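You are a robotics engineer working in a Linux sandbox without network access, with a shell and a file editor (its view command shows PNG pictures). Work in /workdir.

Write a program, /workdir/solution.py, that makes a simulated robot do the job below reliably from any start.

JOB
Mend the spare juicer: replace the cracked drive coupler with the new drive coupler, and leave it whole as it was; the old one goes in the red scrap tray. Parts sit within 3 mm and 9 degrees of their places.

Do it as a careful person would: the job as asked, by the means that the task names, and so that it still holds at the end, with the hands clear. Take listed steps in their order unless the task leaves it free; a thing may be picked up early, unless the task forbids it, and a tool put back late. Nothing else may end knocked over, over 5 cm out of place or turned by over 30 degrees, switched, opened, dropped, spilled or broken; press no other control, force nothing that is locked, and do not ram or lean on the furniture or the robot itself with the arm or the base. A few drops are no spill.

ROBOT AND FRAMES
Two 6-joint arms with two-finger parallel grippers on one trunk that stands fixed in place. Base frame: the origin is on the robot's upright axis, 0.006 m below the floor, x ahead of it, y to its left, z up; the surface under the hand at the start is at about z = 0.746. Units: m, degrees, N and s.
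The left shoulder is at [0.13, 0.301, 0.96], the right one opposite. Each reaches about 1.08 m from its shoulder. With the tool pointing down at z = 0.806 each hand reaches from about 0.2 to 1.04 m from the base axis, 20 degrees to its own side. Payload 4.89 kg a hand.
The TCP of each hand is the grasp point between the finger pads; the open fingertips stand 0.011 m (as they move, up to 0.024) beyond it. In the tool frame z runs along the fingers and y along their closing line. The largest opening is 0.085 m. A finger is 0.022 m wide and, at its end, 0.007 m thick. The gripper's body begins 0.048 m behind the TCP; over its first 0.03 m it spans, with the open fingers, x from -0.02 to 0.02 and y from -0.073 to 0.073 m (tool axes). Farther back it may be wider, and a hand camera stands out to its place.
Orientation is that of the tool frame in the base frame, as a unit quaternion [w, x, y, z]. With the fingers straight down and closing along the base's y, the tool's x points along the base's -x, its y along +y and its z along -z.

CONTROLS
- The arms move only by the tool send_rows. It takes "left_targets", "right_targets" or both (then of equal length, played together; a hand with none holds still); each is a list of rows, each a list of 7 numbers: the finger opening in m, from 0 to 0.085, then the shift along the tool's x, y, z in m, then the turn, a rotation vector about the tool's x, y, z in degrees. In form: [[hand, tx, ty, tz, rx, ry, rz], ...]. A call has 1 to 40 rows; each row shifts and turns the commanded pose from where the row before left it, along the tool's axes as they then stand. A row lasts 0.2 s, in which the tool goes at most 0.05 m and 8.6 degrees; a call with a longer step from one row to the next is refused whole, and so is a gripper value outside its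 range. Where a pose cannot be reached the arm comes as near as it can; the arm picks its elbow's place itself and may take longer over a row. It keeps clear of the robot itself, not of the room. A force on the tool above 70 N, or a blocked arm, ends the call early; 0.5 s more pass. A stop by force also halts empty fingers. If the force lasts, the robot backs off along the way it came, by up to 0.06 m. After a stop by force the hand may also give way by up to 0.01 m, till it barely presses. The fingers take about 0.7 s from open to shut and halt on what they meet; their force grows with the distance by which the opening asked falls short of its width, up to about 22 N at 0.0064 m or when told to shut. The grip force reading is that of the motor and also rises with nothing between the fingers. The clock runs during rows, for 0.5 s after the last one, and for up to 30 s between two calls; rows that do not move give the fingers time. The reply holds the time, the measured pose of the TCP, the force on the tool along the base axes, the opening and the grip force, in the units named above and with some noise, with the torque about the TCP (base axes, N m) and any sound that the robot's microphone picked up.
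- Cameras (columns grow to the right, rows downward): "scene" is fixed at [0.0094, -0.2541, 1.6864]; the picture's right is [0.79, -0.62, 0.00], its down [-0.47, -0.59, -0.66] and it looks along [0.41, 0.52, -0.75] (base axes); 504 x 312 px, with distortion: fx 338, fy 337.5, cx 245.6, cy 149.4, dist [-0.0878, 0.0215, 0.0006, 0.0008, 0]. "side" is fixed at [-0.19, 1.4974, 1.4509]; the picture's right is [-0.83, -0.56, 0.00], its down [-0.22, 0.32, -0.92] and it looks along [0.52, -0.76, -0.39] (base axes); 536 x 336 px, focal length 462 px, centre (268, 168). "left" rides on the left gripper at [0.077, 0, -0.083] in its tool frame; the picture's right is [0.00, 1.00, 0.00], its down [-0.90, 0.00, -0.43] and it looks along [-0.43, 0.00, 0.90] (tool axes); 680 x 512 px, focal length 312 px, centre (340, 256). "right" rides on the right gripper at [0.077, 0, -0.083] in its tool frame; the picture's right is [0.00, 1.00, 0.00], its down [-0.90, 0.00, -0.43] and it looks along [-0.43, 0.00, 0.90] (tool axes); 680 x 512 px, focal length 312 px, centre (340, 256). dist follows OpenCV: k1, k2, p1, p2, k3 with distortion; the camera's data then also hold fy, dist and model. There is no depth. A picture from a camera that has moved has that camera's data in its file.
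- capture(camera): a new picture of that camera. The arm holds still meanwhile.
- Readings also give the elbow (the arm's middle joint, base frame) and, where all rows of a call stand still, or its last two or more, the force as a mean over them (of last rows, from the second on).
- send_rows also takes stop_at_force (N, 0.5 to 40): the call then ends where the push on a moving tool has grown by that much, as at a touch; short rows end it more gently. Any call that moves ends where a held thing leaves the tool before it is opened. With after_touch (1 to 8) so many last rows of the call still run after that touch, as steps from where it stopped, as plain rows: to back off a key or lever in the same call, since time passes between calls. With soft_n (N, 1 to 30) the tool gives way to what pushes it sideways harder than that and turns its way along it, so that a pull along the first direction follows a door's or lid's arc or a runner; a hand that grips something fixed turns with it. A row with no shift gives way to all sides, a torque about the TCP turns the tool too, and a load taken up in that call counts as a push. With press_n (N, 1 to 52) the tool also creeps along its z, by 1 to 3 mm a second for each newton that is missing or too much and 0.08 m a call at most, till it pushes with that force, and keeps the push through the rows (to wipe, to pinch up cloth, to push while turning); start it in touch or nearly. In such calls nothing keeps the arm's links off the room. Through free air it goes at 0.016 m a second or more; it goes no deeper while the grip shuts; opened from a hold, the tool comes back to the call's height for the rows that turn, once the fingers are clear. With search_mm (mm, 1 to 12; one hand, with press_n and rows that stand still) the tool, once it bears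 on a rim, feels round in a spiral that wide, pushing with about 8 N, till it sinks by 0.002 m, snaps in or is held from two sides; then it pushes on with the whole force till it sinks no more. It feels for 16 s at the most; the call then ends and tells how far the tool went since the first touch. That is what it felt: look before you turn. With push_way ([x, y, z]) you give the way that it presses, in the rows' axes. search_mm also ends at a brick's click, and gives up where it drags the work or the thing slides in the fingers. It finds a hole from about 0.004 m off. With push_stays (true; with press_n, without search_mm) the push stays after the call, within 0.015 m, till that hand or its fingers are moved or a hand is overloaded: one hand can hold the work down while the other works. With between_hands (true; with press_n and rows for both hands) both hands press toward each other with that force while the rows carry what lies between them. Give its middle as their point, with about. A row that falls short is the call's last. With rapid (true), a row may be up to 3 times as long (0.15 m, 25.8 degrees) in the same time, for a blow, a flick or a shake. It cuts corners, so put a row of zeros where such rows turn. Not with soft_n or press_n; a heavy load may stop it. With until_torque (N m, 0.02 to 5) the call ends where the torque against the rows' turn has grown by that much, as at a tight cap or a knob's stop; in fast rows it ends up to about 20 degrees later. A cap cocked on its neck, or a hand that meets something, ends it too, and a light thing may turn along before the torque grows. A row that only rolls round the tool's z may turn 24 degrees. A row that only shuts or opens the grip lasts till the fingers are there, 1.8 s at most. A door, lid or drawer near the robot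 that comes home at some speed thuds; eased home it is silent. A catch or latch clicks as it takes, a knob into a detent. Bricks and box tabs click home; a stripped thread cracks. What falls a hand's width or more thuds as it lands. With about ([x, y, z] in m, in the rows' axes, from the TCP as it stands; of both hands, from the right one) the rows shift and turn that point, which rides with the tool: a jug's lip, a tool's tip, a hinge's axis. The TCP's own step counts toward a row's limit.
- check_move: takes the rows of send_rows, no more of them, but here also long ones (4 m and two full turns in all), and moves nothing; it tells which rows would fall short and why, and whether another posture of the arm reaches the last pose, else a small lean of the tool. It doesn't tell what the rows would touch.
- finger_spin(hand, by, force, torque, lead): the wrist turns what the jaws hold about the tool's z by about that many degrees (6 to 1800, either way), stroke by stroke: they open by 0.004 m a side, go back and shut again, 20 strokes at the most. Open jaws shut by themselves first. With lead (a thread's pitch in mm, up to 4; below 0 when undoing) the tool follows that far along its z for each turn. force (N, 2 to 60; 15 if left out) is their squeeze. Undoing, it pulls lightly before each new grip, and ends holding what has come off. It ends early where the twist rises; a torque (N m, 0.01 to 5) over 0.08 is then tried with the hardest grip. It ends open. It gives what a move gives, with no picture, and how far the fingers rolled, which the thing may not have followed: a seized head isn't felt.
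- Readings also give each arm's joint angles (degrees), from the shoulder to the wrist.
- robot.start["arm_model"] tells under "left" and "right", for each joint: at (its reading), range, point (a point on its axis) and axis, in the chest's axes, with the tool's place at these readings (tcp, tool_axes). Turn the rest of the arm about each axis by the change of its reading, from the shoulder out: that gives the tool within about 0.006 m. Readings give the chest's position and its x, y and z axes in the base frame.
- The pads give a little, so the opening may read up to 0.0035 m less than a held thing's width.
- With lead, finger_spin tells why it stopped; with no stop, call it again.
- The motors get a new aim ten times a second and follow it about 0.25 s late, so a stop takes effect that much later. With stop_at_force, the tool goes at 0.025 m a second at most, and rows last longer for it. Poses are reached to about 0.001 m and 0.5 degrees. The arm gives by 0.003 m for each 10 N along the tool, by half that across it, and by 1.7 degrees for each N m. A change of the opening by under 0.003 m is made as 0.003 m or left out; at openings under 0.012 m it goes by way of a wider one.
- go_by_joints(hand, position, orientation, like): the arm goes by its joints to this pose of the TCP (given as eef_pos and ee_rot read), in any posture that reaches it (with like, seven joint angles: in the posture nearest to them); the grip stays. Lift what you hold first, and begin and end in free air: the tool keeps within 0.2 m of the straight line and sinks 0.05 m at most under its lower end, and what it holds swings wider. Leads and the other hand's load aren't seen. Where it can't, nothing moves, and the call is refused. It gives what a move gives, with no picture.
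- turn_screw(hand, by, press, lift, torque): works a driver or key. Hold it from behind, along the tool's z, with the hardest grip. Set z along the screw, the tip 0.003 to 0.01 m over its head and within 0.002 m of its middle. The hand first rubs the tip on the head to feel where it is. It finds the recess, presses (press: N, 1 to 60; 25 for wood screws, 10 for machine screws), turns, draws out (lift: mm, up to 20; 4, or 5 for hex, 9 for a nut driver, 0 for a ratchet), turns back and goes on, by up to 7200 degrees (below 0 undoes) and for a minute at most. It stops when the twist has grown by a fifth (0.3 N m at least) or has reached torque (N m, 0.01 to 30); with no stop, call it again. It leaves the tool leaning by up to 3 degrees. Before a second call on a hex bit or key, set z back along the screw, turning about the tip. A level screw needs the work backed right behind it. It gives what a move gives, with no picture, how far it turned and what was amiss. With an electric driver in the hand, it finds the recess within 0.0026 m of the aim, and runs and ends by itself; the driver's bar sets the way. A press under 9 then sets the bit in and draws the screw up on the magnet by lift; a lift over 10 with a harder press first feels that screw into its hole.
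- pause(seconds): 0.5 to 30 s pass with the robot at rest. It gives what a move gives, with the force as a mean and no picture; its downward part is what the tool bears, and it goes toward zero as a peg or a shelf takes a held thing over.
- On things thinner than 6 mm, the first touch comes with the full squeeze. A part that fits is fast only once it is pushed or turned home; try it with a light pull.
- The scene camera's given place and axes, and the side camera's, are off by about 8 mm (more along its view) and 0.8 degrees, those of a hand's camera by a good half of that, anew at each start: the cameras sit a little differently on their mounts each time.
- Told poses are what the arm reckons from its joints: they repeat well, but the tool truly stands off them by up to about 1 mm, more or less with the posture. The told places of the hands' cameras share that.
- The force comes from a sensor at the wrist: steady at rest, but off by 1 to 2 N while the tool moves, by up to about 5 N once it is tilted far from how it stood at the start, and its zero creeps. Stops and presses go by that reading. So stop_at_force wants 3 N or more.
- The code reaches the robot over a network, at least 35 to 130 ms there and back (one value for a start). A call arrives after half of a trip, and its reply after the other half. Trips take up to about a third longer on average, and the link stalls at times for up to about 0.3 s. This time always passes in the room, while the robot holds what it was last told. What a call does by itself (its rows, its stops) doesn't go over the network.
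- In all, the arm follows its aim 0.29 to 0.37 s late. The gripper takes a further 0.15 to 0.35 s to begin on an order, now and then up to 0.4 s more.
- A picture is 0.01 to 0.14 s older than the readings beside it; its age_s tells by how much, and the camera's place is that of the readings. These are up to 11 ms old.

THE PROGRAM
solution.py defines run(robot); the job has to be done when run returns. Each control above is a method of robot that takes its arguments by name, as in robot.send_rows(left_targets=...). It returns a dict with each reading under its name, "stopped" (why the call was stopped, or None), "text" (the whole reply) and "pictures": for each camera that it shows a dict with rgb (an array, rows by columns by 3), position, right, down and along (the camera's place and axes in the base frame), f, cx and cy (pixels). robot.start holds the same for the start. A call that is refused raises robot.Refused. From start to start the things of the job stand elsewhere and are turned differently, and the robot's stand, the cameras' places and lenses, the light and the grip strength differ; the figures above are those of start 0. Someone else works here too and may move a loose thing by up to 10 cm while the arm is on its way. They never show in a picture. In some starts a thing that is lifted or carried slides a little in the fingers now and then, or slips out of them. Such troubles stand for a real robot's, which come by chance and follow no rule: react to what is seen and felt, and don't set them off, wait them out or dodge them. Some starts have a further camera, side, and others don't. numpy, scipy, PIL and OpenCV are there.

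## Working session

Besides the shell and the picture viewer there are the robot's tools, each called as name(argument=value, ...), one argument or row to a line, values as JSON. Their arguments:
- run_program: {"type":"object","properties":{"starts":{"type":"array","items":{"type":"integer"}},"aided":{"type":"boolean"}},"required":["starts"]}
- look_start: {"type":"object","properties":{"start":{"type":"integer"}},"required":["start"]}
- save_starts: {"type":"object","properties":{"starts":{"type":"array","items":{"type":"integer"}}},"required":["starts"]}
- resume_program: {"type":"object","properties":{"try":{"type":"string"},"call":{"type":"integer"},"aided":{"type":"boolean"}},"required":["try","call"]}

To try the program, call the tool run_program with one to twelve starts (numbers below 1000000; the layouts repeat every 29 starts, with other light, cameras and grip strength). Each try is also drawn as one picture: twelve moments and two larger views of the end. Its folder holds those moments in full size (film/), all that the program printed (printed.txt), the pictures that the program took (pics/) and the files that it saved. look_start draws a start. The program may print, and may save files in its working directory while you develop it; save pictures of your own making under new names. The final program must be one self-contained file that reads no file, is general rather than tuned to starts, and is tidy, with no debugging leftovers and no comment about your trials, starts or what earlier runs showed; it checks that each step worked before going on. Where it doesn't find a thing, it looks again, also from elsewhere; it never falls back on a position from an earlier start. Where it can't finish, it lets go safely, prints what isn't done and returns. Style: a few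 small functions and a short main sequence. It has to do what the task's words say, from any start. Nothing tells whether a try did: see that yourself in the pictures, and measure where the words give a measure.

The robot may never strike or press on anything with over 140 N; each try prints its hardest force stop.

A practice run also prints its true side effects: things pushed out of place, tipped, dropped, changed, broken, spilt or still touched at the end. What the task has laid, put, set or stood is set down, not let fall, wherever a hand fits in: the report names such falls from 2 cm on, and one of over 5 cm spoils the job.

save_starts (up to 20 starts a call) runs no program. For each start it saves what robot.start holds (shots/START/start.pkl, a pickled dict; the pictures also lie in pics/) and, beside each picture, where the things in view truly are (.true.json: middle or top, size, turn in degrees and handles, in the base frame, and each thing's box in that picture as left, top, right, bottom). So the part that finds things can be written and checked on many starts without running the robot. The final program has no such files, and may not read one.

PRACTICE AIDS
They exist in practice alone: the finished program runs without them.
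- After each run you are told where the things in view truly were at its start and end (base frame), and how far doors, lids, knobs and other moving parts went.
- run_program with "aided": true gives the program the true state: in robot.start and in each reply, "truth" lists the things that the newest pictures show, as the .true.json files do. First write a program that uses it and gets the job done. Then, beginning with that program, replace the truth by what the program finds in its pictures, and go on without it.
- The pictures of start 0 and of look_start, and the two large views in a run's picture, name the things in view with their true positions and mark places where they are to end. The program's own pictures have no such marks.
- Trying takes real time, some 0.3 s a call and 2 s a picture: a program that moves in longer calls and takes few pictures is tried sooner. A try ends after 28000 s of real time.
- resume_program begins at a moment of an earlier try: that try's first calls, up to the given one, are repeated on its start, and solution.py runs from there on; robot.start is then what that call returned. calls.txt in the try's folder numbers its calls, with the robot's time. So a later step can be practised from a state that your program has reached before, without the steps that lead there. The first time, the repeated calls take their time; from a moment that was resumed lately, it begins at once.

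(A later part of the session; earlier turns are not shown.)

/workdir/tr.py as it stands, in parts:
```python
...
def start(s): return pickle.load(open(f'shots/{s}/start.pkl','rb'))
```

View /workdir/pics/sc0.png

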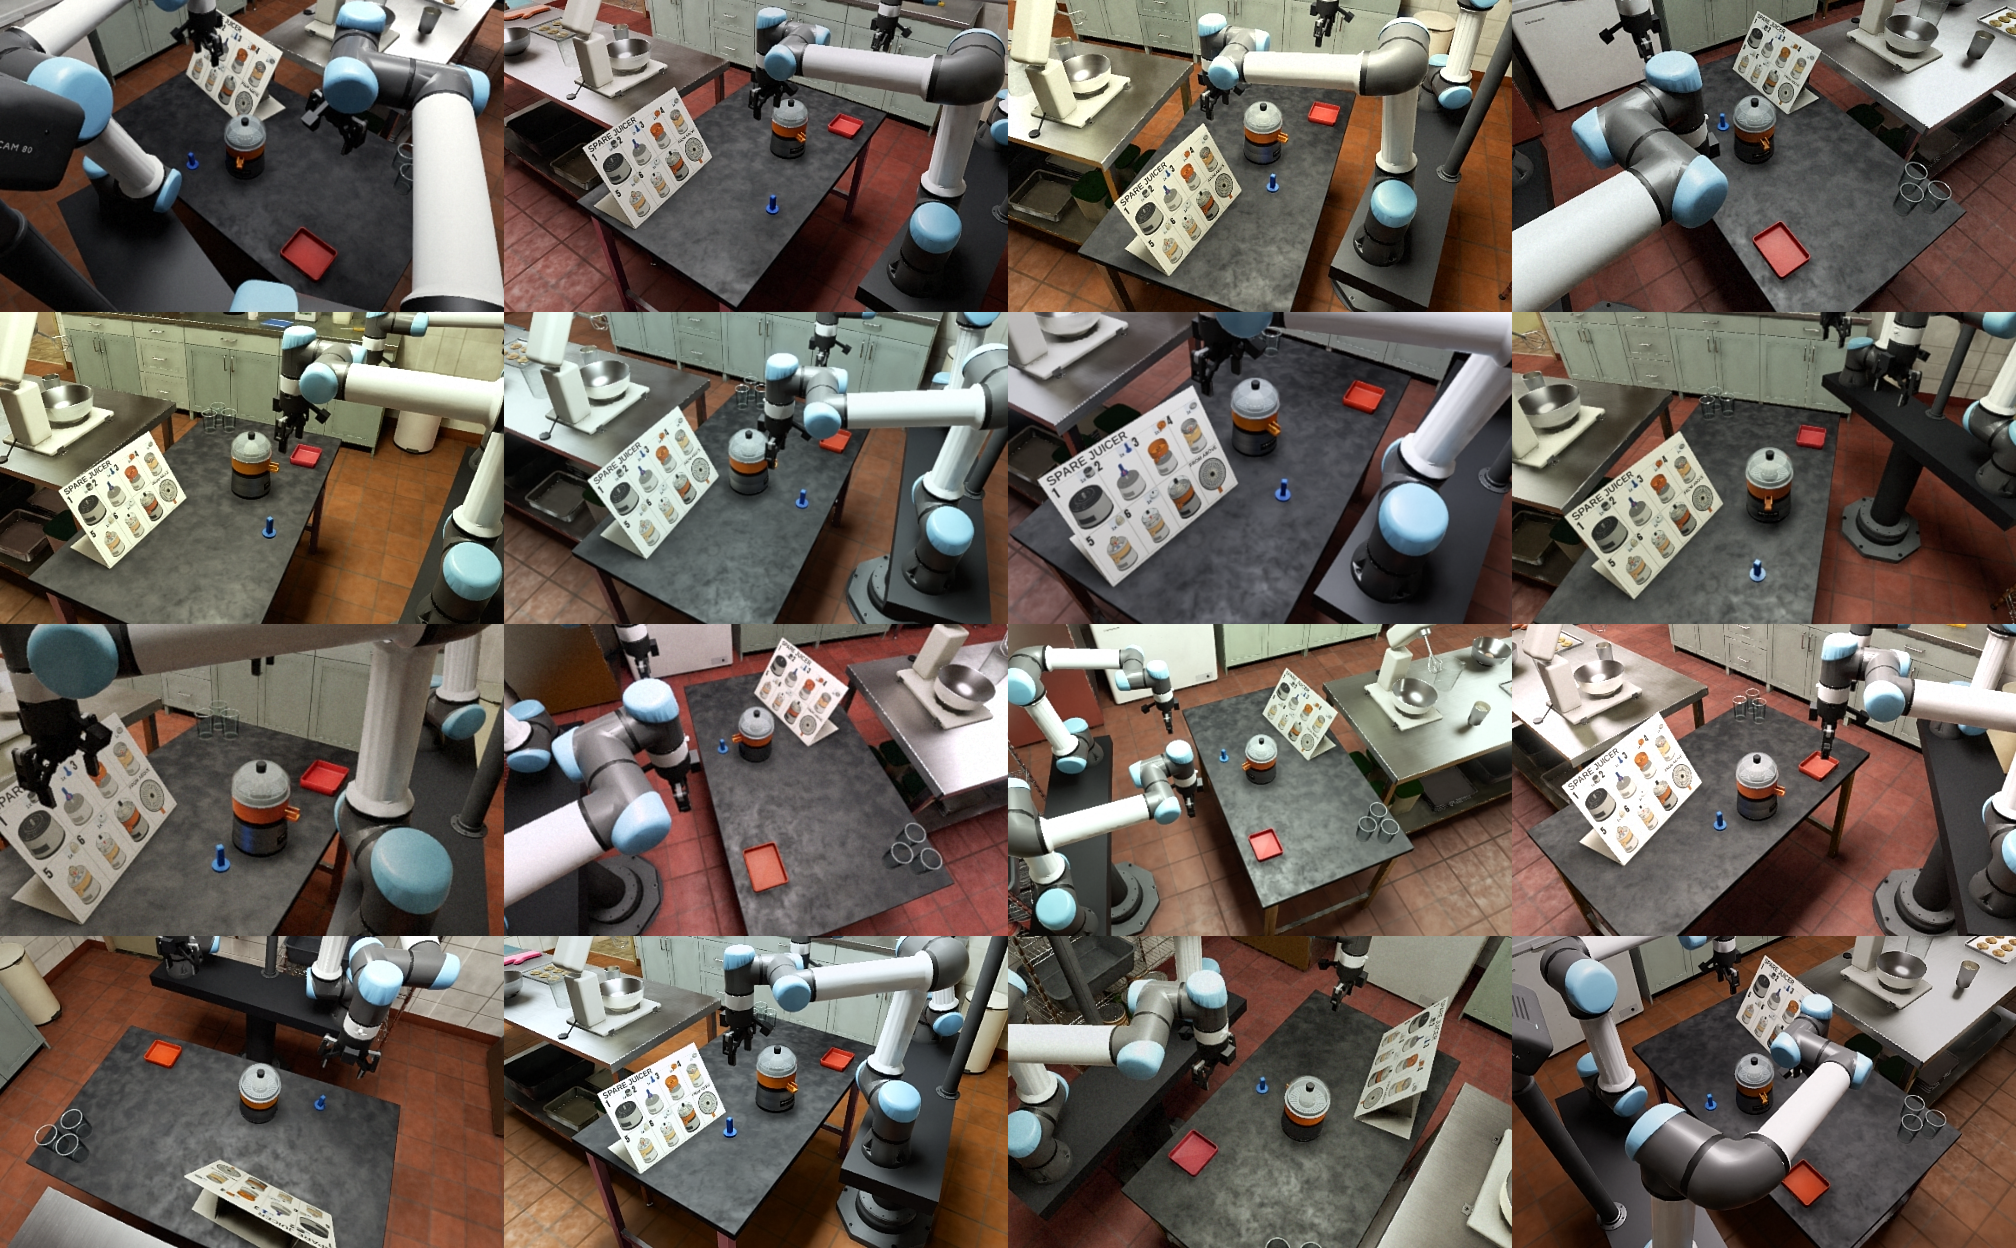

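View /workdir/pics/sc1.png

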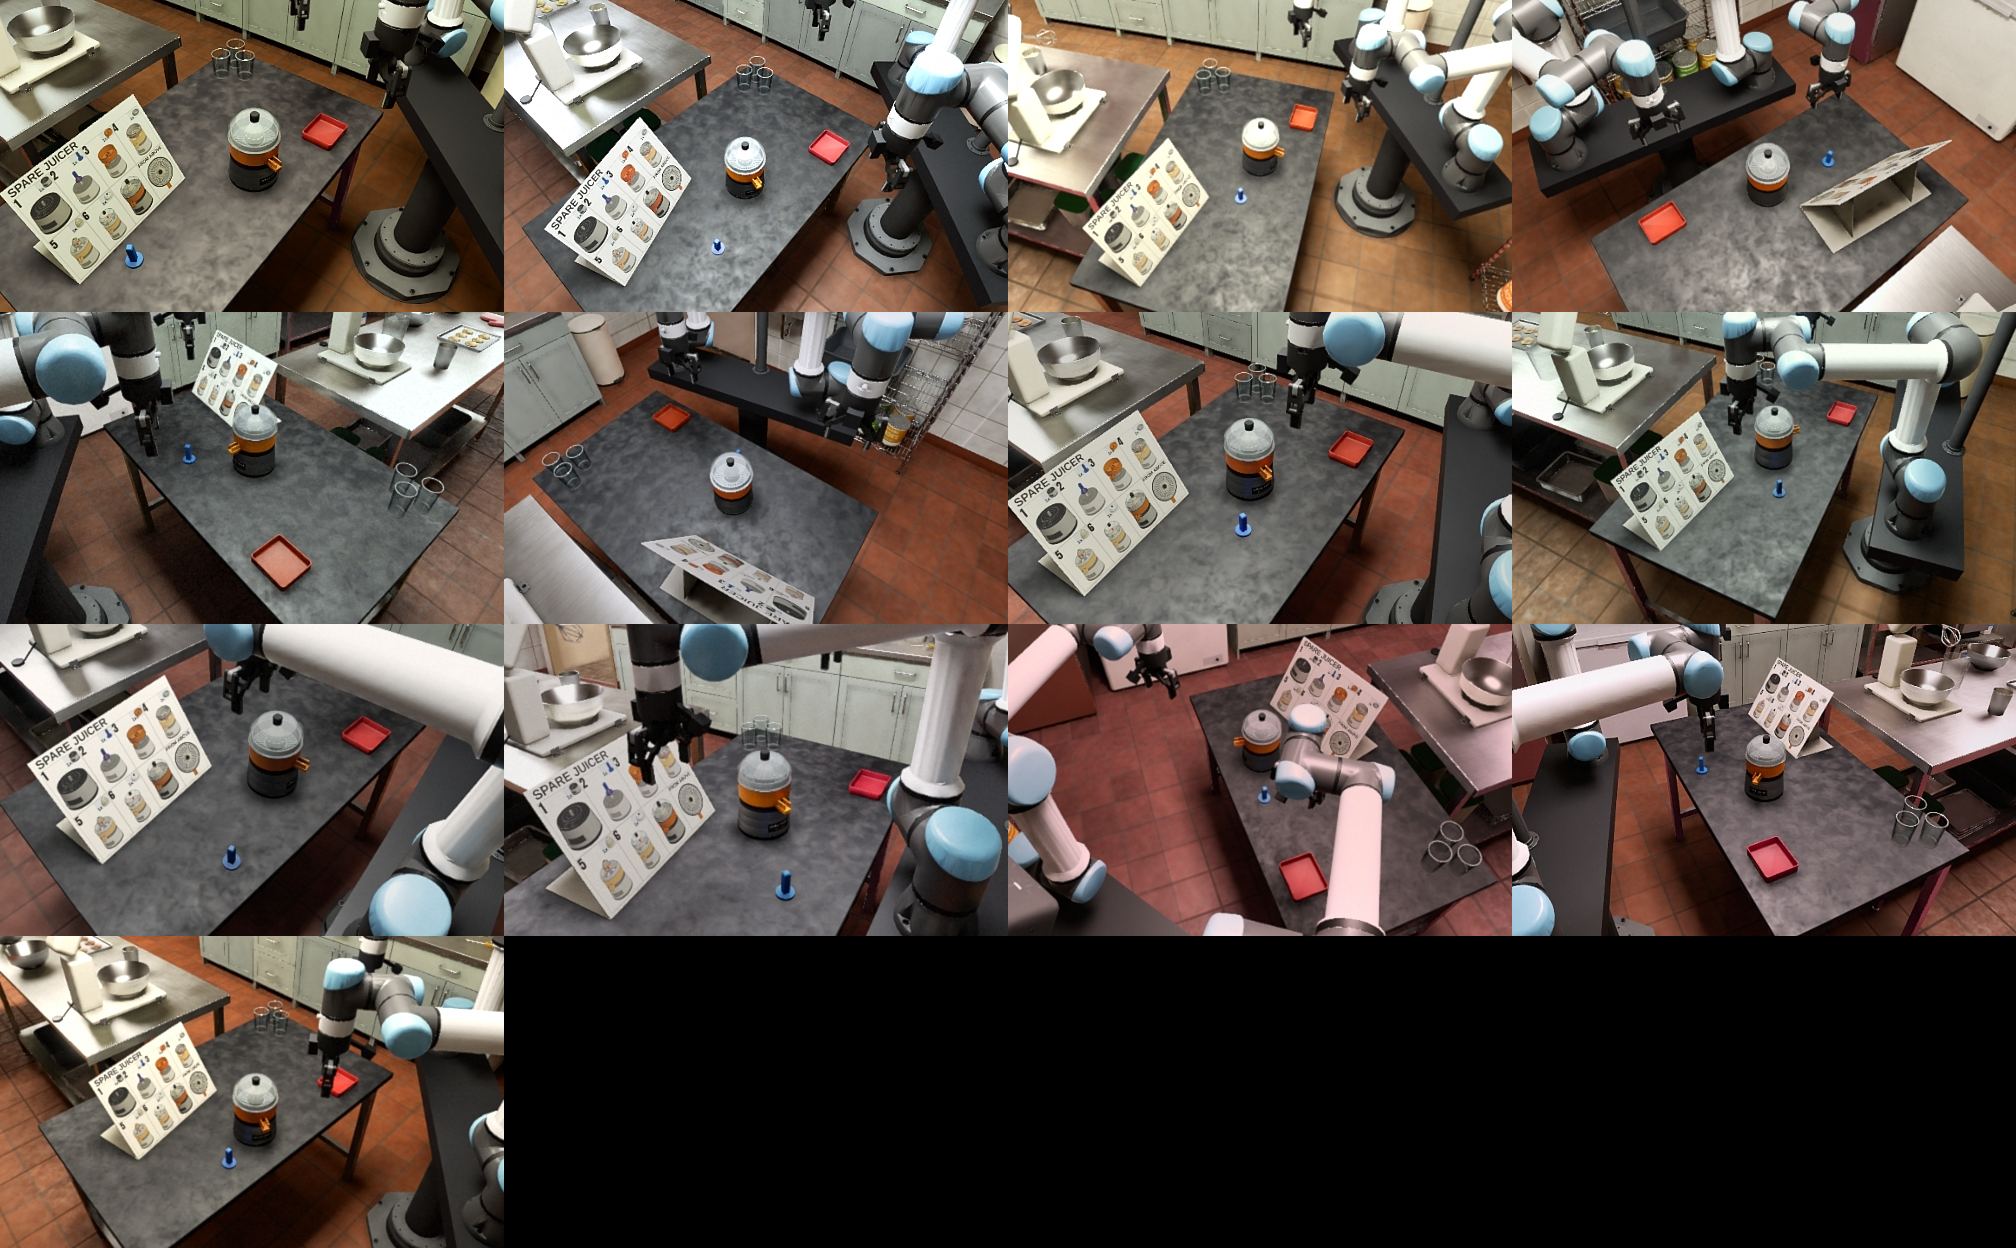

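```bash
cd /workdir && cat > lib0.py <<'E'
import numpy as np, cv2, pickle
from scipy.spatial.transform import Rotation as Rot

def down(yaw=0.0):
    """Tool pointing down, turned by yaw about the vertical (0: closing along base y)."""
    return Rot.from_euler('z', yaw, degrees=True).as_matrix() @ np.diag([-1.0, 1.0, -1.0])

class Arm:
    def __init__(s, robot, side):
        s.r, s.side, s.last = robot, side, robot.start
        s.grip = min(0.085, s.last[side+'_opening'])
        if s.last[side+'_grip_force']>8: s.grip=0.0
    def get(s, k): return np.array(s.last[f'{s.side}_{k}'])
    @property
    def p(s): return s.get('eef_pos')
    @property
    def R(s):
        w,x,y,z = s.get('ee_rot'); return Rot.from_quat([x,y,z,w]).as_matrix()
    @property
    def yaw(s):
        R=s.R; return np.degrees(np.arctan2(-R[0,1],R[1,1]))
    def rows(s, rows, **kw):
        s.last = s.r.send_rows(**{s.side+'_targets': [[float(v) for v in r] for r in rows]}, **kw)
        return s.last
    def plan(s, p, R, step=0.04, turn=8.0, p0=None, R0=None):
        p0 = s.p if p0 is None else p0; R0 = s.R if R0 is None else R0
        d = np.array(p)-p0
        rv = Rot.from_matrix(R0.T@R).as_rotvec()
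        n = int(max(1, np.ceil(np.linalg.norm(d)/step), np.ceil(np.degrees(np.linalg.norm(rv))/turn)))
        return [[s.grip, *((R0@Rot.from_rotvec(rv*i/n).as_matrix()).T@d/n), *np.degrees(rv/n)] for i in range(n)]
    def move(s, p, R=None, step=0.04, **kw):
        rows = s.plan(p, s.R if R is None else R, step)
        for i in range(0,len(rows),40):
            s.rows(rows[i:i+40], **kw)
            if s.last['stopped']: break
        s.say('move')
        return s.last
    def fingers(s, w, n=1):
        s.grip = w; s.rows([[w,0,0,0,0,0,0]]*n); s.say('fingers')
    def say(s, m=''):
        print(m, s.side, 't',s.last['time'], s.p, 'yaw %.1f'%s.yaw,'F', s.get('force'),'M', s.get('moment'), 'open', s.get('opening'), s.get('grip_force'), s.last['stopped'], [l for l in s.last['text'].split('\n') if not l.startswith(('left_','right_','time','chest'))])
    def pic(s):
        r=s.r.capture(camera=s.side); s.cap=r
        return r['pictures'][s.side]

CAM_P=np.array([0.077,0,-0.083]); CAM_A=np.array([-0.4315,0,0.9021])
def look_pose(target, dist, yaw, elev):
    """pose with the camera looking at target, horizontally toward direction yaw, elev degrees below level"""
    tilt = (90-elev) - np.degrees(np.arcsin(0.4315))
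    R = Rot.from_euler('z',yaw,degrees=True).as_matrix() @ Rot.from_euler('y',-tilt,degrees=True).as_matrix() @ np.diag([-1.,1,-1])
    cam = np.array(target) - dist*(R@CAM_A)
    return cam - R@CAM_P, R
def T(reply):
    return {t['name']:t for t in (reply['truth'] if isinstance(reply['truth'],list) else reply['truth']['things'])}
E
cat lib0.py > solution.py; cat >> solution.py <<'E'
def run(robot):
    print(robot.start['truth'])
    L=Arm(robot,'left')
    for y in (0.80,0.62):
        p,R=look_pose([0.70,y,0.93],0.26,0,38)
        L.move(p,R); print(L.last['text'], list(L.last), list(L.last['pictures'])); L.pic()
    print(L.cap['text'])
    L.move([0.47,0.45,1.1],down(0))
    p,R=look_pose([0.472+0.03,0.342,0.93],0.20,0,90); L.move(p,R); L.pic()
    L.move([0.472,0.342,1.01],down(0)); L.pic()
    p,R=look_pose([0.472,0.342,0.90],0.24,-30,35); L.move(p,R); L.pic()
    L.move([0.322,0.452,0.95],down(0)); L.pic()
    L.move([0.322,0.452,0.84],down(0)); L.pic()
    L.move([0.322,0.452,0.84],down(-60)); L.pic()
E
```

```text
(no output)
```

run_program(
  starts=[0],
  aided=true,
)

```text
start 0: the program ran to its end; ended at 19 s after 17 calls; force stops 0; side effects: none; picture: runs/003_start0/film.png
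truly, at the start (base frame, m): spare juicer middle [0.472, 0.342, 0.804], turned -49.0 degrees; new drive coupler middle [0.322, 0.452, 0.778], turned 20.0 degrees; juicer bowl middle [0.461, 0.332, 0.867], turned -49.0 degrees; pulp strainer middle [0.472, 0.342, 0.895], turned -49.0 degrees; reamer cone middle [0.472, 0.342, 0.911], turned -49.0 degrees; juicer cover middle [0.472, 0.342, 0.933], turned -49.0 degrees; scrap tray top [0.404, -0.042, 0.751], turned -79.0 degrees; red scrap tray middle [0.404, -0.042, 0.762], turned -79.0 degrees; spare juicer leaflet middle [0.684, 0.702, 0.89], turned -90.0 degrees
truly, at the end (base frame, m): spare juicer middle [0.472, 0.342, 0.804], turned -49.0 degrees; new drive coupler middle [0.322, 0.452, 0.778], turned 20.0 degrees; juicer bowl middle [0.461, 0.332, 0.867], turned -49.0 degrees; pulp strainer middle [0.472, 0.342, 0.895], turned -49.0 degrees; reamer cone middle [0.472, 0.342, 0.911], turned -49.0 degrees; juicer cover middle [0.472, 0.342, 0.933], turned -49.0 degrees; scrap tray top [0.404, -0.042, 0.751], turned -79.0 degrees; red scrap tray middle [0.404, -0.042, 0.762], turned -79.0 degrees; spare juicer leaflet middle [0.684, 0.702, 0.89], turned -90.0 degrees
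 0.06 -0.12  0.01] open 0.0852 0.1 None ["left joints allow a turn about the tool's z of: [130.0, -210.0]"]
time: 4.6
left_eef_pos: [0.6017, 0.6197, 1.0502]
left_ee_rot: [0.229, 0.0, 0.973, 0.002]
left_force: [-1.1, -0.5, 0.6]
left_moment: [0.06, -0.12, 0.01]
left_opening: 0.0852
left_grip_force: 0.1
left_joint angles: [-41.0, 0.5, 0.0, 112.6, 133.9, 73.1, -37.8]
left_elbow: [0.0668, 0.417, 1.385]
right_eef_pos: [0.4729, 0.0345, 1.1429]
right_ee_rot: [0.0, 0.0, 1.0, 0.0]
right_force: [-0.7, -0.4, 0.4]
right_moment: [0.06, -0.1, 0.01]
right_opening: 0.0852
right_grip_force: 0.1
right_joint angles: [35.2, 14.7, 0.0, 73.3, 87.9, 90.0, 35.2]
right_elbow: [0.144, -0.3521, 1.3711]
left joints allow a turn about the tool's z of: [130.0, -210.0]
chest position: [-0.0002, -0.0002, 0.9601]
chest axes: [[1.0, 0.0, 0.0], [0.0, 1.0, 0.0001], [0.0, -0.0001, 1.0]] ['stopped', 'text', 'time', 'left_eef_pos', 'left_ee_rot', 'left_force', 'left_moment', 'left_opening', 'left_grip_force', 'left_joint angles', 'left_elbow', 'right_eef_pos', 'right_ee_rot', 'right_force', 'right_moment', 'right_opening', 'right_grip_force', 'right_joint angles', 'right_elbow', "left joints allow a turn about the tool's z of", 'chest position', 'chest axes', 'truth', 'pictures'] []
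taken
move left t 6.7 [0.4698 0.4511 1.1011] yaw -0.1 F [ 0.2  0.1 -0.3] M [0.   0.05 0.  ] open 0.0852 0.0 None ["left joints allow a turn about the tool's z of: [150.0, -190.0]"]
move left t 8.4 [0.5356 0.34   1.0213] yaw -0.1 F [ 0.2  0.6 -0.1] M [-0.07  0.06  0.04] open 0.0852 0.0 None ["left joints allow a turn about the tool's z of: [170.0, -180.0]"]
move left t 10.1 [0.472  0.3428 1.0105] yaw 0.2 F [0.3 0.1 0.3] M [0.01 0.05 0.  ] open 0.0852 0.1 None ["left joints allow a turn about the tool's z of: [160.0, -180.0]"]
move left t 12.3 [0.3953 0.3868 1.0027] yaw -29.9 F [ 0.8 -1.6  0.1] M [0.21 0.06 0.03] open 0.0852 0.1 None ["left joints allow a turn about the tool's z of: [100.0, -240.0]"]
move left t 14.5 [0.3221 0.4515 0.9501] yaw -0.1 F [ 0.7 -0.3  0.1] M [0.06 0.11 0.  ] open 0.0852 0.1 None ["left joints allow a turn about the tool's z of: [130.0, -210.0]"]
move left t 16.0 [0.3222 0.453  0.8403] yaw -0.1 F [0.3 0.1 0.2] M [0.   0.04 0.01] open 0.0852 0.0 None ["left joints allow a turn about the tool's z of: [130.0, -210.0]"]
move left t 18.6 [0.3219 0.4521 0.8398] yaw -60.0 F [-0.1  0.  -0.1] M [ 0.01 -0.01  0.01] open 0.0852 0.2 None ["left joints allow a turn about the tool's z of: [70.0, -270.0]"]
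```

```bash
cd /workdir && ls runs/003_start0 runs/003_start0/pics; cat runs/003_start0/calls.txt; head -c 600 runs/003_start0/printed.txt; cat > mont.py <<'E'
import sys,glob
from PIL import Image, ImageDraw
def mont(files,out,cols=3,scale=1.0,rot=False,crop=None):
    ims=[Image.open(f).convert('RGB') for f in files]
    if crop: ims=[i.crop(crop) for i in ims]
    if rot: ims=[i.rotate(180) for i in ims]
    ims=[i.resize((int(i.width*scale),int(i.height*scale)),Image.LANCZOS) for i in ims]
    w=max(i.width for i in ims);h=max(i.height for i in ims)
    W=Image.new('RGB',(w*cols,h*((len(ims)+cols-1)//cols)))
    for j,i in enumerate(ims):
        ImageDraw.Draw(i).text((2,2),files[j].replace('runs/','').replace('/pics',''),fill=(255,255,0))
        W.paste(i,((j%cols)*w,(j//cols)*h))
    W.save(out)
if __name__=='__main__':
    import argparse
    a=argparse.ArgumentParser();a.add_argument('f',nargs='+');a.add_argument('-o',default='pics/m.png');a.add_argument('-c',type=int,default=3);a.add_argument('-s',type=float,default=1);a.add_argument('-r',action='store_true');a.add_argument('-x',type=int,nargs=4)
    a=a.parse_args(); mont(a.f,a.o,a.c,a.s,a.r,a.x)
E
F=$(ls runs/003_start0/pics/*left.png | tail -8); python3 mont.py $(echo $F | cut -d' ' -f1-2) -c 2 -s 1.5 -r -o pics/a.png;  python3 mont.py $(echo $F | cut -d' ' -f3-8) -o pics/b.png
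```

```text
runs/003_start0:
calls.txt
film
film.png
pics
printed.txt
solution.py

runs/003_start0/pics:
000_left.json
000_left.png
000_right.json
000_right.png
000_scene.json
000_scene.png
000_side.json
000_side.png
002_left.json
002_left.png
004_left.json
004_left.png
008_left.json
008_left.png
010_left.json
010_left.png
013_left.json
013_left.png
015_left.json
015_left.png
017_left.json
017_left.png
020_left.json
020_left.png
1 2.6 s send_rows
2 2.7 s capture
3 4.6 s send_rows
4 4.7 s capture
5 6.7 s send_rows
6 8.4 s send_rows
7 8.5 s capture
8 10.1 s send_rows
9 10.2 s capture
10 12.3 s send_rows
11 12.4 s capture
12 14.5 s send_rows
13 14.6 s capture
14 16.0 s send_rows
15 16.1 s capture
16 18.6 s send_rows
17 18.7 s capture
[{'name': 'spare juicer', 'centre': [0.472, 0.342, 0.804], 'size': [0.14, 0.14, 0.114], 'yaw': -49.0, 'tilt': 0, 'foot_top_z': [0.746, 0.861]}, {'name': 'new drive coupler', 'centre': [0.322, 0.452, 0.778], 'size': [0.041, 0.041, 0.064], 'yaw': 20.0, 'tilt': 0, 'foot_top_z': [0.746, 0.81]}, {'name': 'juicer bowl', 'centre': [0.461, 0.332, 0.867], 'size': [0.133, 0.162, 0.054], 'yaw': -49.0, 'tilt': 0, 'foot_top_z': [0.84, 0.894]}, {'name': 'pulp strainer', 'centre': [0.472, 0.342, 0.895], 'size': [0.136, 0.136, 0.034], 'yaw': -49.0, 'tilt': 0, 'foot_top_z': [0.878, 0.912]}, {'name': 'reamer co
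```

View /workdir/pics/a.png

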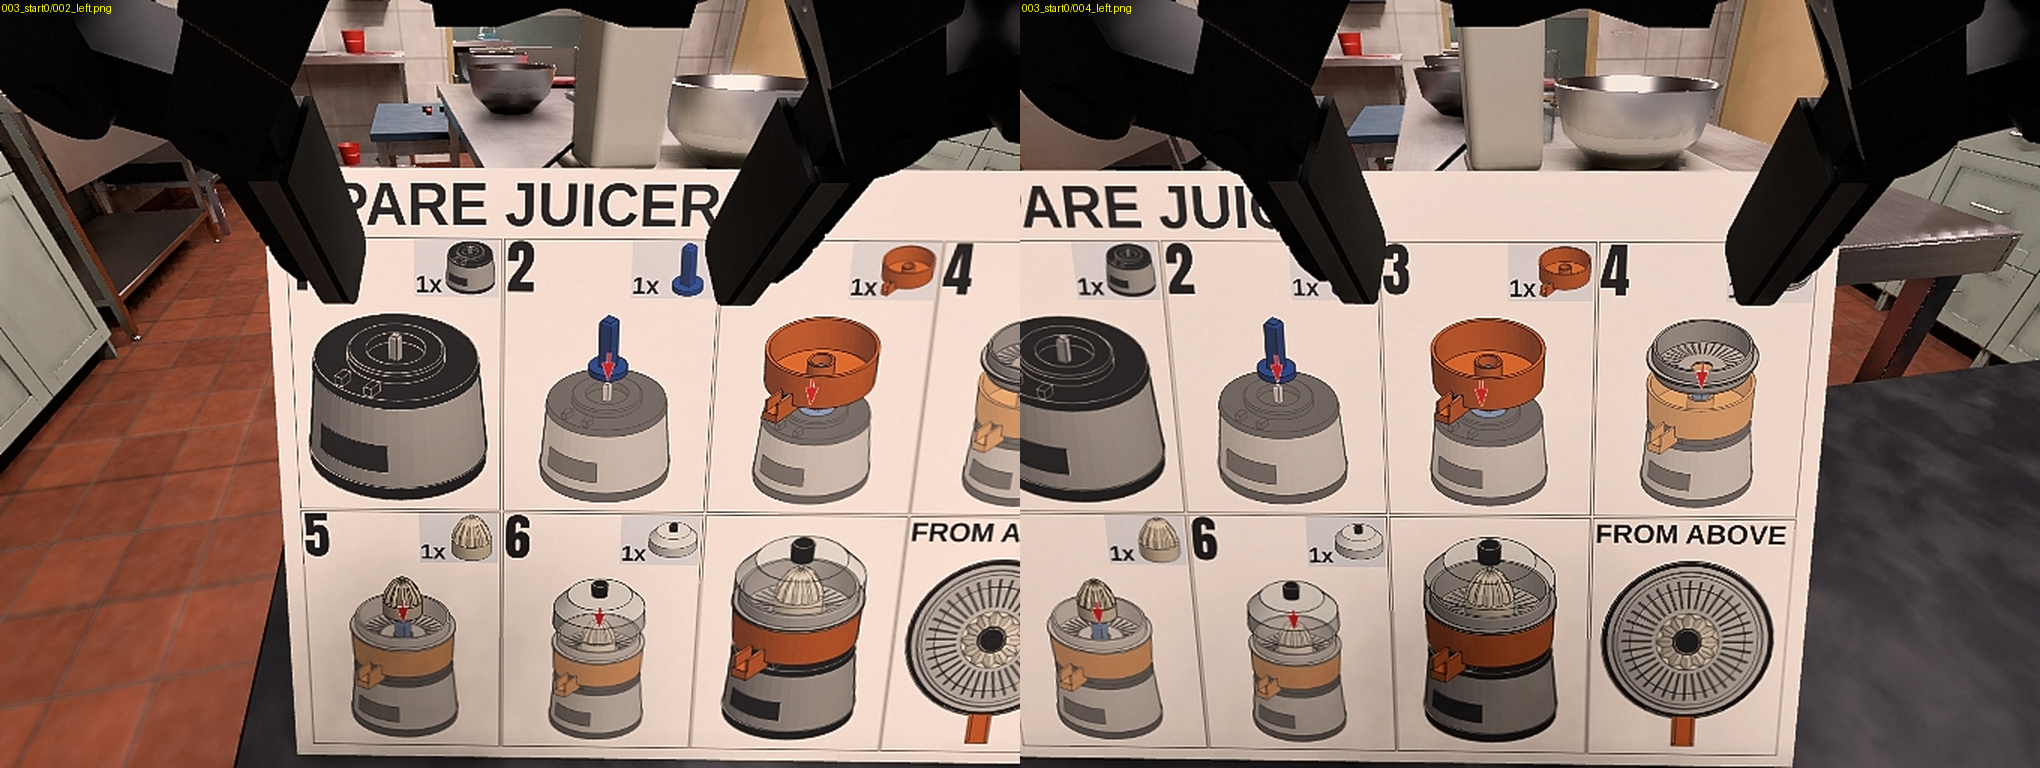

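View /workdir/pics/b.png

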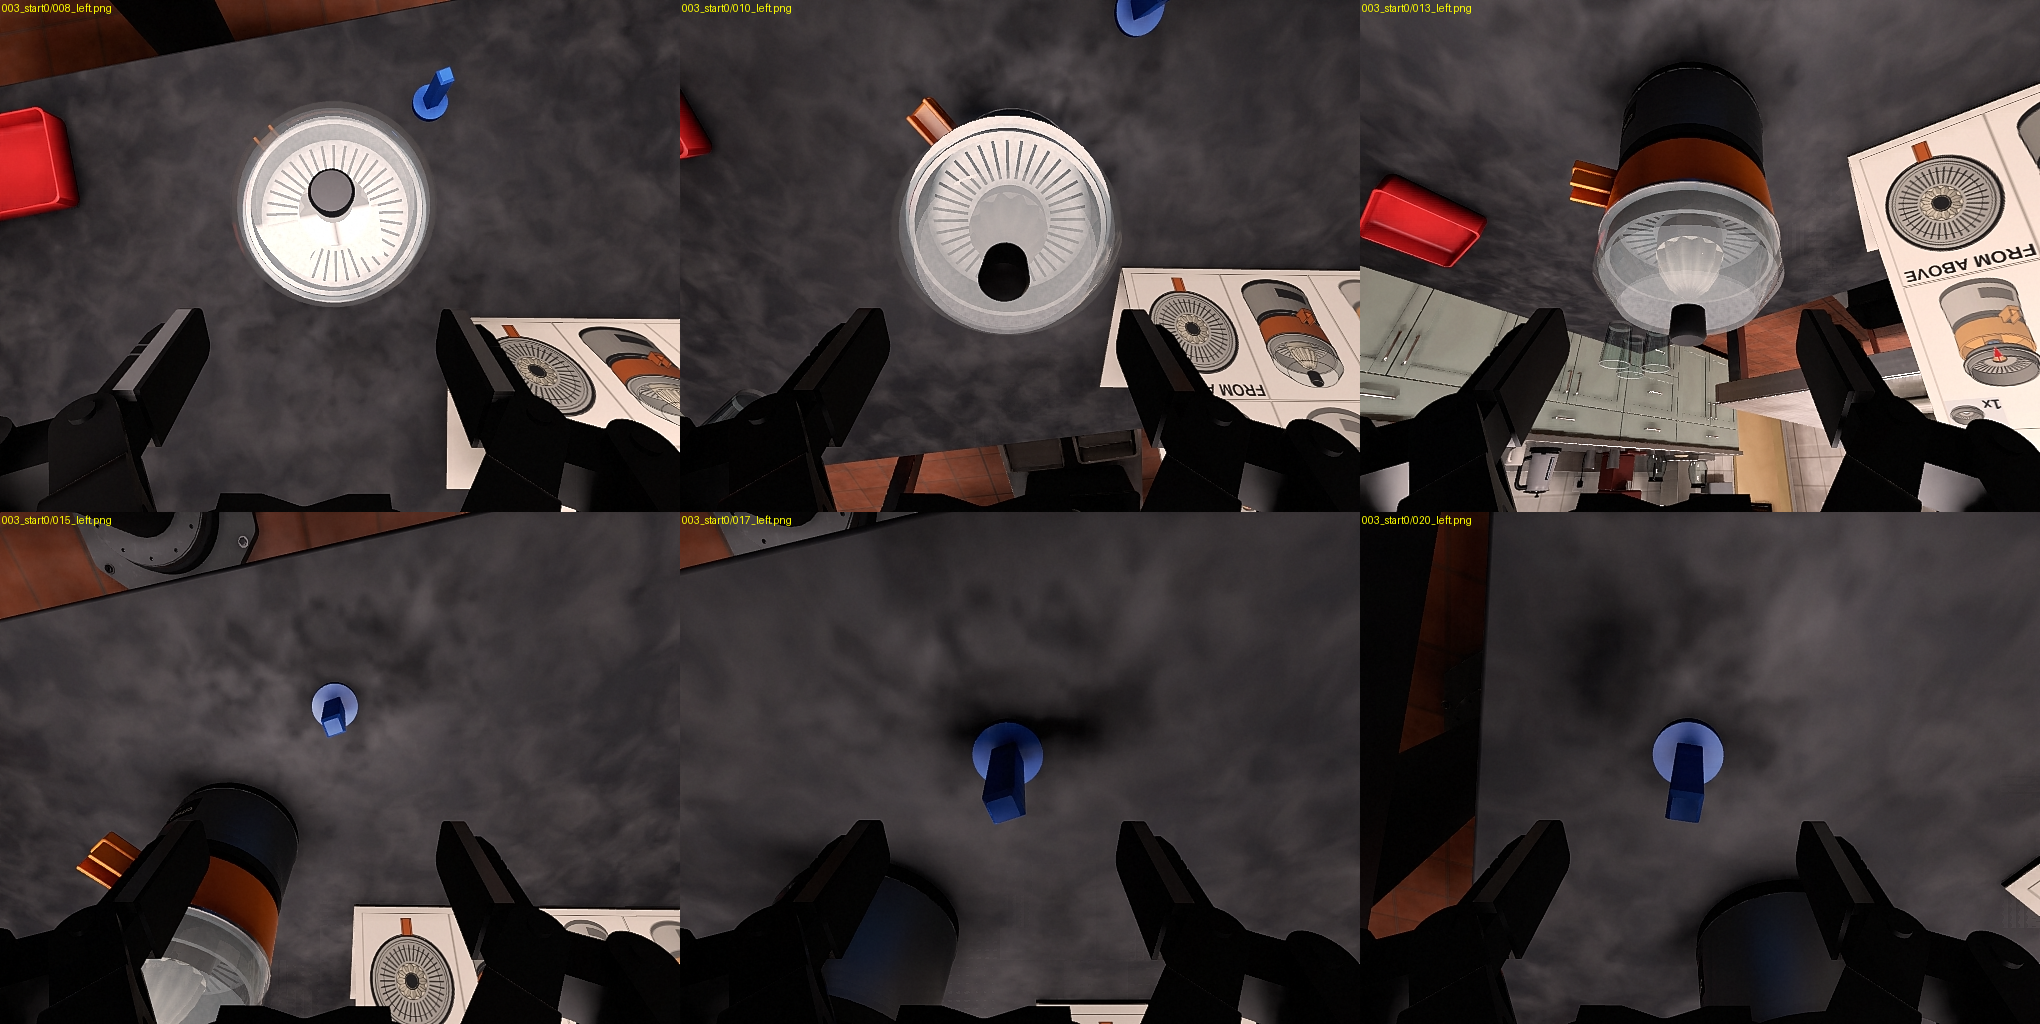

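```bash
cd /workdir && python3 mont.py runs/003_start0/pics/002_left.png -x 180 160 500 360 -r -s 4 -c 1 -o pics/a.png
cat lib0.py > solution.py; cat >> solution.py <<'E'
def run(robot):
    L=Arm(robot,'left')
    J=np.array([0.472,0.342]); z0=0.746
    def at(xy,z): return [xy[0],xy[1],z]
    def tr():
        for t in L.cap['truth']: print('    ',t)
    # cover
    L.grip=0.05
    L.move(at(J,1.01),down(0)); L.move(at(J,0.968),down(0),step=0.02); L.pic()
    L.fingers(0); L.pic()
    L.move(at(J,0.98),down(0),step=0.004)
    L.move(at(J,1.04),down(0),step=0.02); L.pic(); tr()
    P=[0.70,0.15]
    L.move(at(P,1.04),down(0)); L.move(at(P,0.83),down(0)); L.move(at(P,0.80),down(0),step=0.003,stop_at_force=4)
    L.fingers(0.06); L.move(at(P,1.0),down(0)); L.pic(); tr()
    # cone
    L.grip=0.075
    L.move(at(J,1.0),down(0)); L.pic()
    p,R=look_pose([0.472,0.342,0.91],0.2,0,40); L.move(p,R); L.pic()
    L.move(at(J,0.97),down(-49)); L.pic()
    L.move(at(J,0.915),down(-49),step=0.005,stop_at_force=5); L.pic()
    L.fingers(0); L.pic()
    L.move(at(J,0.925),down(-49),step=0.003)
    L.move(at(J,0.935),down(-49),step=0.003)
    L.move(at(J,1.0),down(-49),step=0.01); L.pic(); tr()
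    robot.capture(camera='scene')
E
```

```text
(no output)
```

run_program(
  starts=[0],
  aided=true,
)

```text
start 0: the program ran to its end; ended at 37 s after 29 calls; force stops 0; side effects: sj reamer is still touched; picture: runs/004_start0/film.png
truly, at the start (base frame, m): spare juicer middle [0.472, 0.342, 0.804], turned -49.0 degrees; new drive coupler middle [0.322, 0.452, 0.778], turned 20.0 degrees; juicer bowl middle [0.461, 0.332, 0.867], turned -49.0 degrees; pulp strainer middle [0.472, 0.342, 0.895], turned -49.0 degrees; reamer cone middle [0.472, 0.342, 0.911], turned -49.0 degrees; juicer cover middle [0.472, 0.342, 0.933], turned -49.0 degrees; scrap tray top [0.404, -0.042, 0.751], turned -79.0 degrees; red scrap tray middle [0.404, -0.042, 0.762], turned -79.0 degrees; spare juicer leaflet middle [0.684, 0.702, 0.89], turned -90.0 degrees
truly, at the end (base frame, m): spare juicer middle [0.472, 0.342, 0.804], turned -49.0 degrees; new drive coupler middle [0.322, 0.452, 0.778], turned 20.0 degrees; juicer bowl middle [0.461, 0.332, 0.867], turned -49.0 degrees; pulp strainer middle [0.472, 0.342, 0.895], turned -49.0 degrees; reamer cone middle [0.472, 0.342, 0.995], turned -48.0 degrees; juicer cover middle [0.699, 0.15, 0.782], turned -49.0 degrees; cracked drive coupler middle [0.472, 0.342, 0.872], turned -49.0 degrees; scrap tray top [0.404, -0.042, 0.751], turned -79.0 degrees; red scrap tray middle [0.404, -0.042, 0.762], turned -79.0 degrees; spare juicer leaflet middle [0.684, 0.702, 0.89], turned -90.0 degrees
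9698] yaw -48.8 F [-0.3 -0.1 -0.6] M [ 0.02 -0.04 -0.01] open 0.0756 0.1 None ["left joints allow a turn about the tool's z of: [110.0, -230.0]"]
move left t 28.4 [0.472  0.3421 0.9156] yaw -49.3 F [0.1 0.4 0.2] M [-0.04  0.02  0.01] open 0.0756 0.0 None ["left joints allow a turn about the tool's z of: [110.0, -230.0]"]
fingers left t 30.7 [0.472  0.3421 0.9156] yaw -49.3 F [0.3 0.3 0.5] M [-0.01  0.05  0.01] open 0.0504 22.4 None ["left joints allow a turn about the tool's z of: [110.0, -230.0]"]
move left t 32.4 [0.4717 0.342  0.9247] yaw -48.8 F [-0.2 -0.1 -0.8] M [ 0.03 -0.02 -0.01] open 0.0504 21.2 None ["left joints allow a turn about the tool's z of: [110.0, -230.0]"]
move left t 34.0 [0.4722 0.3424 0.9357] yaw -49.3 F [ 0.3  0.4 -0.5] M [-0.04  0.06 -0.01] open 0.0504 21.5 None ["left joints allow a turn about the tool's z of: [110.0, -230.0]"]
move left t 36.5 [0.472  0.3422 0.9995] yaw -48.8 F [ 0.1  0.7 -0.7] M [-0.09  0.02 -0.02] open 0.0504 21.4 None ["left joints allow a turn about the tool's z of: [110.0, -230.0]"]
     {'name': 'spare juicer', 'centre': [0.472, 0.342, 0.804], 'size': [0.14, 0.14, 0.114], 'yaw': -49.0, 'tilt': 0, 'foot_top_z': [0.746, 0.861]}
     {'name': 'new drive coupler', 'centre': [0.322, 0.452, 0.778], 'size': [0.041, 0.041, 0.064], 'yaw': 20.0, 'tilt': 0, 'foot_top_z': [0.746, 0.81]}
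     {'name': 'juicer bowl', 'centre': [0.461, 0.332, 0.867], 'size': [0.133, 0.162, 0.054], 'yaw': -49.0, 'tilt': 0, 'foot_top_z': [0.84, 0.894]}
     {'name': 'pulp strainer', 'centre': [0.472, 0.342, 0.895], 'size': [0.136, 0.136, 0.034], 'yaw': -49.0, 'tilt': 0, 'foot_top_z': [0.878, 0.912]}
     {'name': 'reamer cone', 'centre': [0.472, 0.342, 0.995], 'size': [0.051, 0.051, 0.054], 'yaw': -48.0, 'tilt': 1, 'foot_top_z': [0.968, 1.023]}
     {'name': 'juicer cover', 'centre': [0.699, 0.15, 0.782], 'size': [0.134, 0.134, 0.071], 'yaw': -49.0, 'tilt': 0, 'foot_top_z': [0.746, 0.818]}
     {'name': 'cracked drive coupler', 'centre': [0.472, 0.342, 0.872], 'size': [0.041, 0.041, 0.064], 'yaw': -49.0, 'tilt': 0, 'foot_top_z': [0.84, 0.904]}
     {'name': 'scrap tray', 'top': [0.404, -0.042, 0.751], 'size': [0.123, 0.104], 'yaw': -79.0}
     {'name': 'red scrap tray', 'centre': [0.404, -0.042, 0.762], 'size': [0.129, 0.11, 0.031], 'yaw': -79.0, 'tilt': 0, 'foot_top_z': [0.746, 0.778]}
     {'name': 'spare juicer leaflet', 'centre': [0.684, 0.702, 0.89], 'size': [0.453, 0.208, 0.286], 'yaw': -90.0, 'tilt': 0, 'foot_top_z': [0.746, 1.033]}
```

View /workdir/pics/a.png

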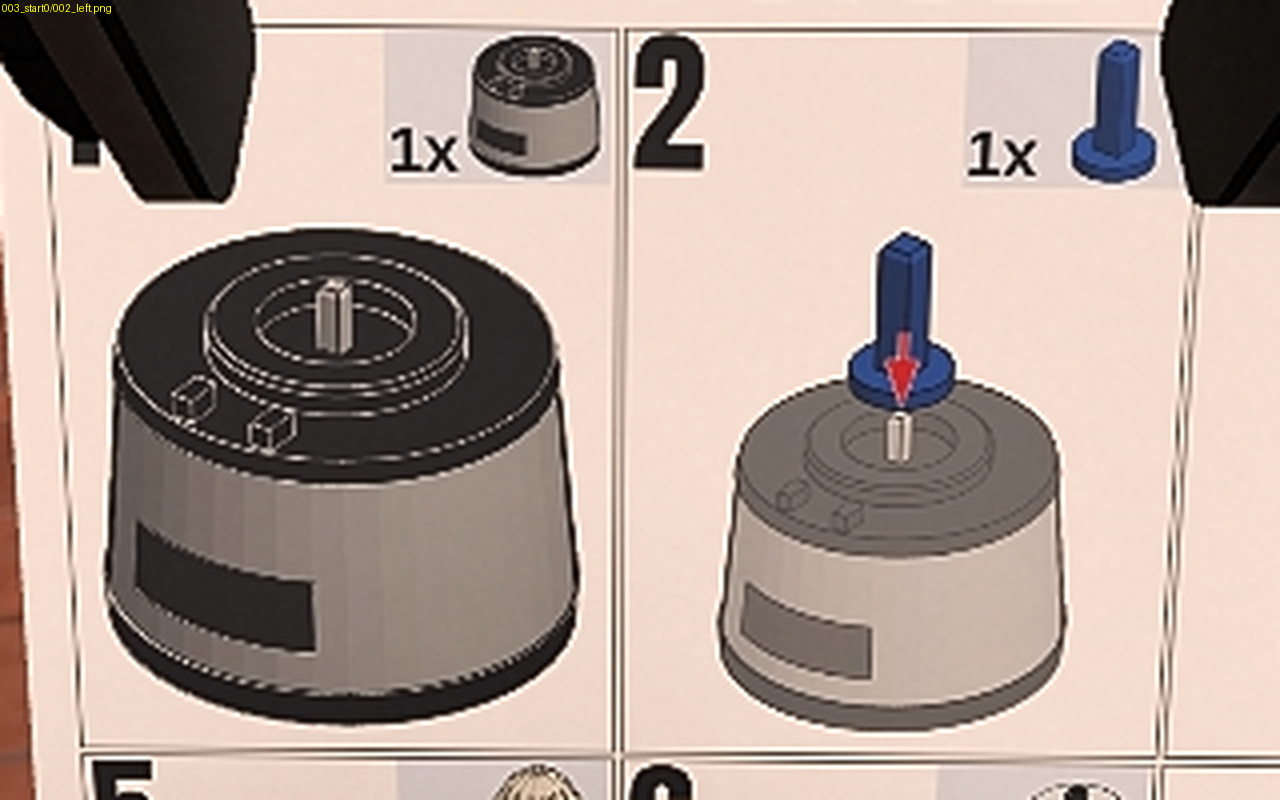

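```bash
cd /workdir && sed -i "s/('left_','right_','time','chest')/('left','right','time','chest')/" lib0.py; grep -v "name" runs/004_start0/printed.txt | sed 's/\["left joints.*//' ; cat runs/004_start0/calls.txt | tail -3; python3 mont.py $(ls runs/004_start0/pics/*left.png | tail -n +2) -x 100 60 580 420 -c 4
```

```text
move left t 1.8 [0.4711 0.3426 1.01  ] yaw -0.0 F [-0.2  0.7 -0.1] M [-0.1  -0.01  0.01] open 0.0504 0.0 None 
move left t 3.2 [0.4725 0.3421 0.9684] yaw -0.0 F [-0.8  0.4  2.7] M [0.01 0.01 0.02] open 0.0504 0.6 None 
fingers left t 5.2 [0.4724 0.3419 0.9717] yaw -0.0 F [-0.7 -0.1  8.8] M [0.01 0.05 0.  ] open 0.024 21.7 None 
move left t 6.8 [0.4724 0.3418 0.976 ] yaw -0.0 F [ 0.1  0.1 -1.4] M [ 0.   -0.01  0.  ] open 0.024 21.6 None 
move left t 8.4 [0.4718 0.3424 1.0405] yaw -0.0 F [ 0.   0.  -1.8] M [ 0.    0.   -0.02] open 0.024 21.6 None 
move left t 11.1 [0.6997 0.1503 1.0394] yaw -0.0 F [-0.2  0.5 -0.7] M [-0.05 -0.02 -0.01] open 0.024 21.6 None 
move left t 13.2 [0.6996 0.1496 0.8306] yaw -0.0 F [ 0.1 -0.3 -0.7] M [0.06 0.01 0.  ] open 0.024 22.4 None 
move left t 15.1 [0.6995 0.1501 0.8208] yaw -0.0 F [-0.2 -0.3  1.1] M [-0.01 -0.02  0.  ] open 0.024 21.4 stopped in row 6 (left hand): the force on the tool changed by as much as was asked; the commanded pose now lies on the row's line, as far along as the tool got 
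fingers left t 16.7 [0.6995 0.1501 0.8208] yaw -0.0 F [0.  0.  0.1] M [0.01 0.   0.02] open 0.0605 0.0 None 
move left t 18.5 [0.6999 0.1499 0.9994] yaw -0.0 F [ 0.  -0.1 -0.7] M [ 0.02 -0.01 -0.01] open 0.0605 0.0 None 
move left t 21.1 [0.4724 0.3419 1.0002] yaw -0.0 F [ 0.1 -0.6  0. ] M [0.12 0.03 0.  ] open 0.0756 0.1 None 
move left t 22.9 [0.4227 0.3416 0.9949] yaw -0.1 F [-0.3 -0.6  0.4] M [ 0.09 -0.03  0.03] open 0.0756 0.1 None 
move left t 25.2 [0.4726 0.3425 0.9698] yaw -48.8 F [-0.3 -0.1 -0.6] M [ 0.02 -0.04 -0.01] open 0.0756 0.1 None 
move left t 28.4 [0.472  0.3421 0.9156] yaw -49.3 F [0.1 0.4 0.2] M [-0.04  0.02  0.01] open 0.0756 0.0 None 
fingers left t 30.7 [0.472  0.3421 0.9156] yaw -49.3 F [0.3 0.3 0.5] M [-0.01  0.05  0.01] open 0.0504 22.4 None 
move left t 32.4 [0.4717 0.342  0.9247] yaw -48.8 F [-0.2 -0.1 -0.8] M [ 0.03 -0.02 -0.01] open 0.0504 21.2 None 
move left t 34.0 [0.4722 0.3424 0.9357] yaw -49.3 F [ 0.3  0.4 -0.5] M [-0.04  0.06 -0.01] open 0.0504 21.5 None 
move left t 36.5 [0.472  0.3422 0.9995] yaw -48.8 F [ 0.1  0.7 -0.7] M [-0.09  0.02 -0.02] open 0.0504 21.4 None 
27 36.5 s send_rows
28 36.6 s capture
29 36.7 s capture
```

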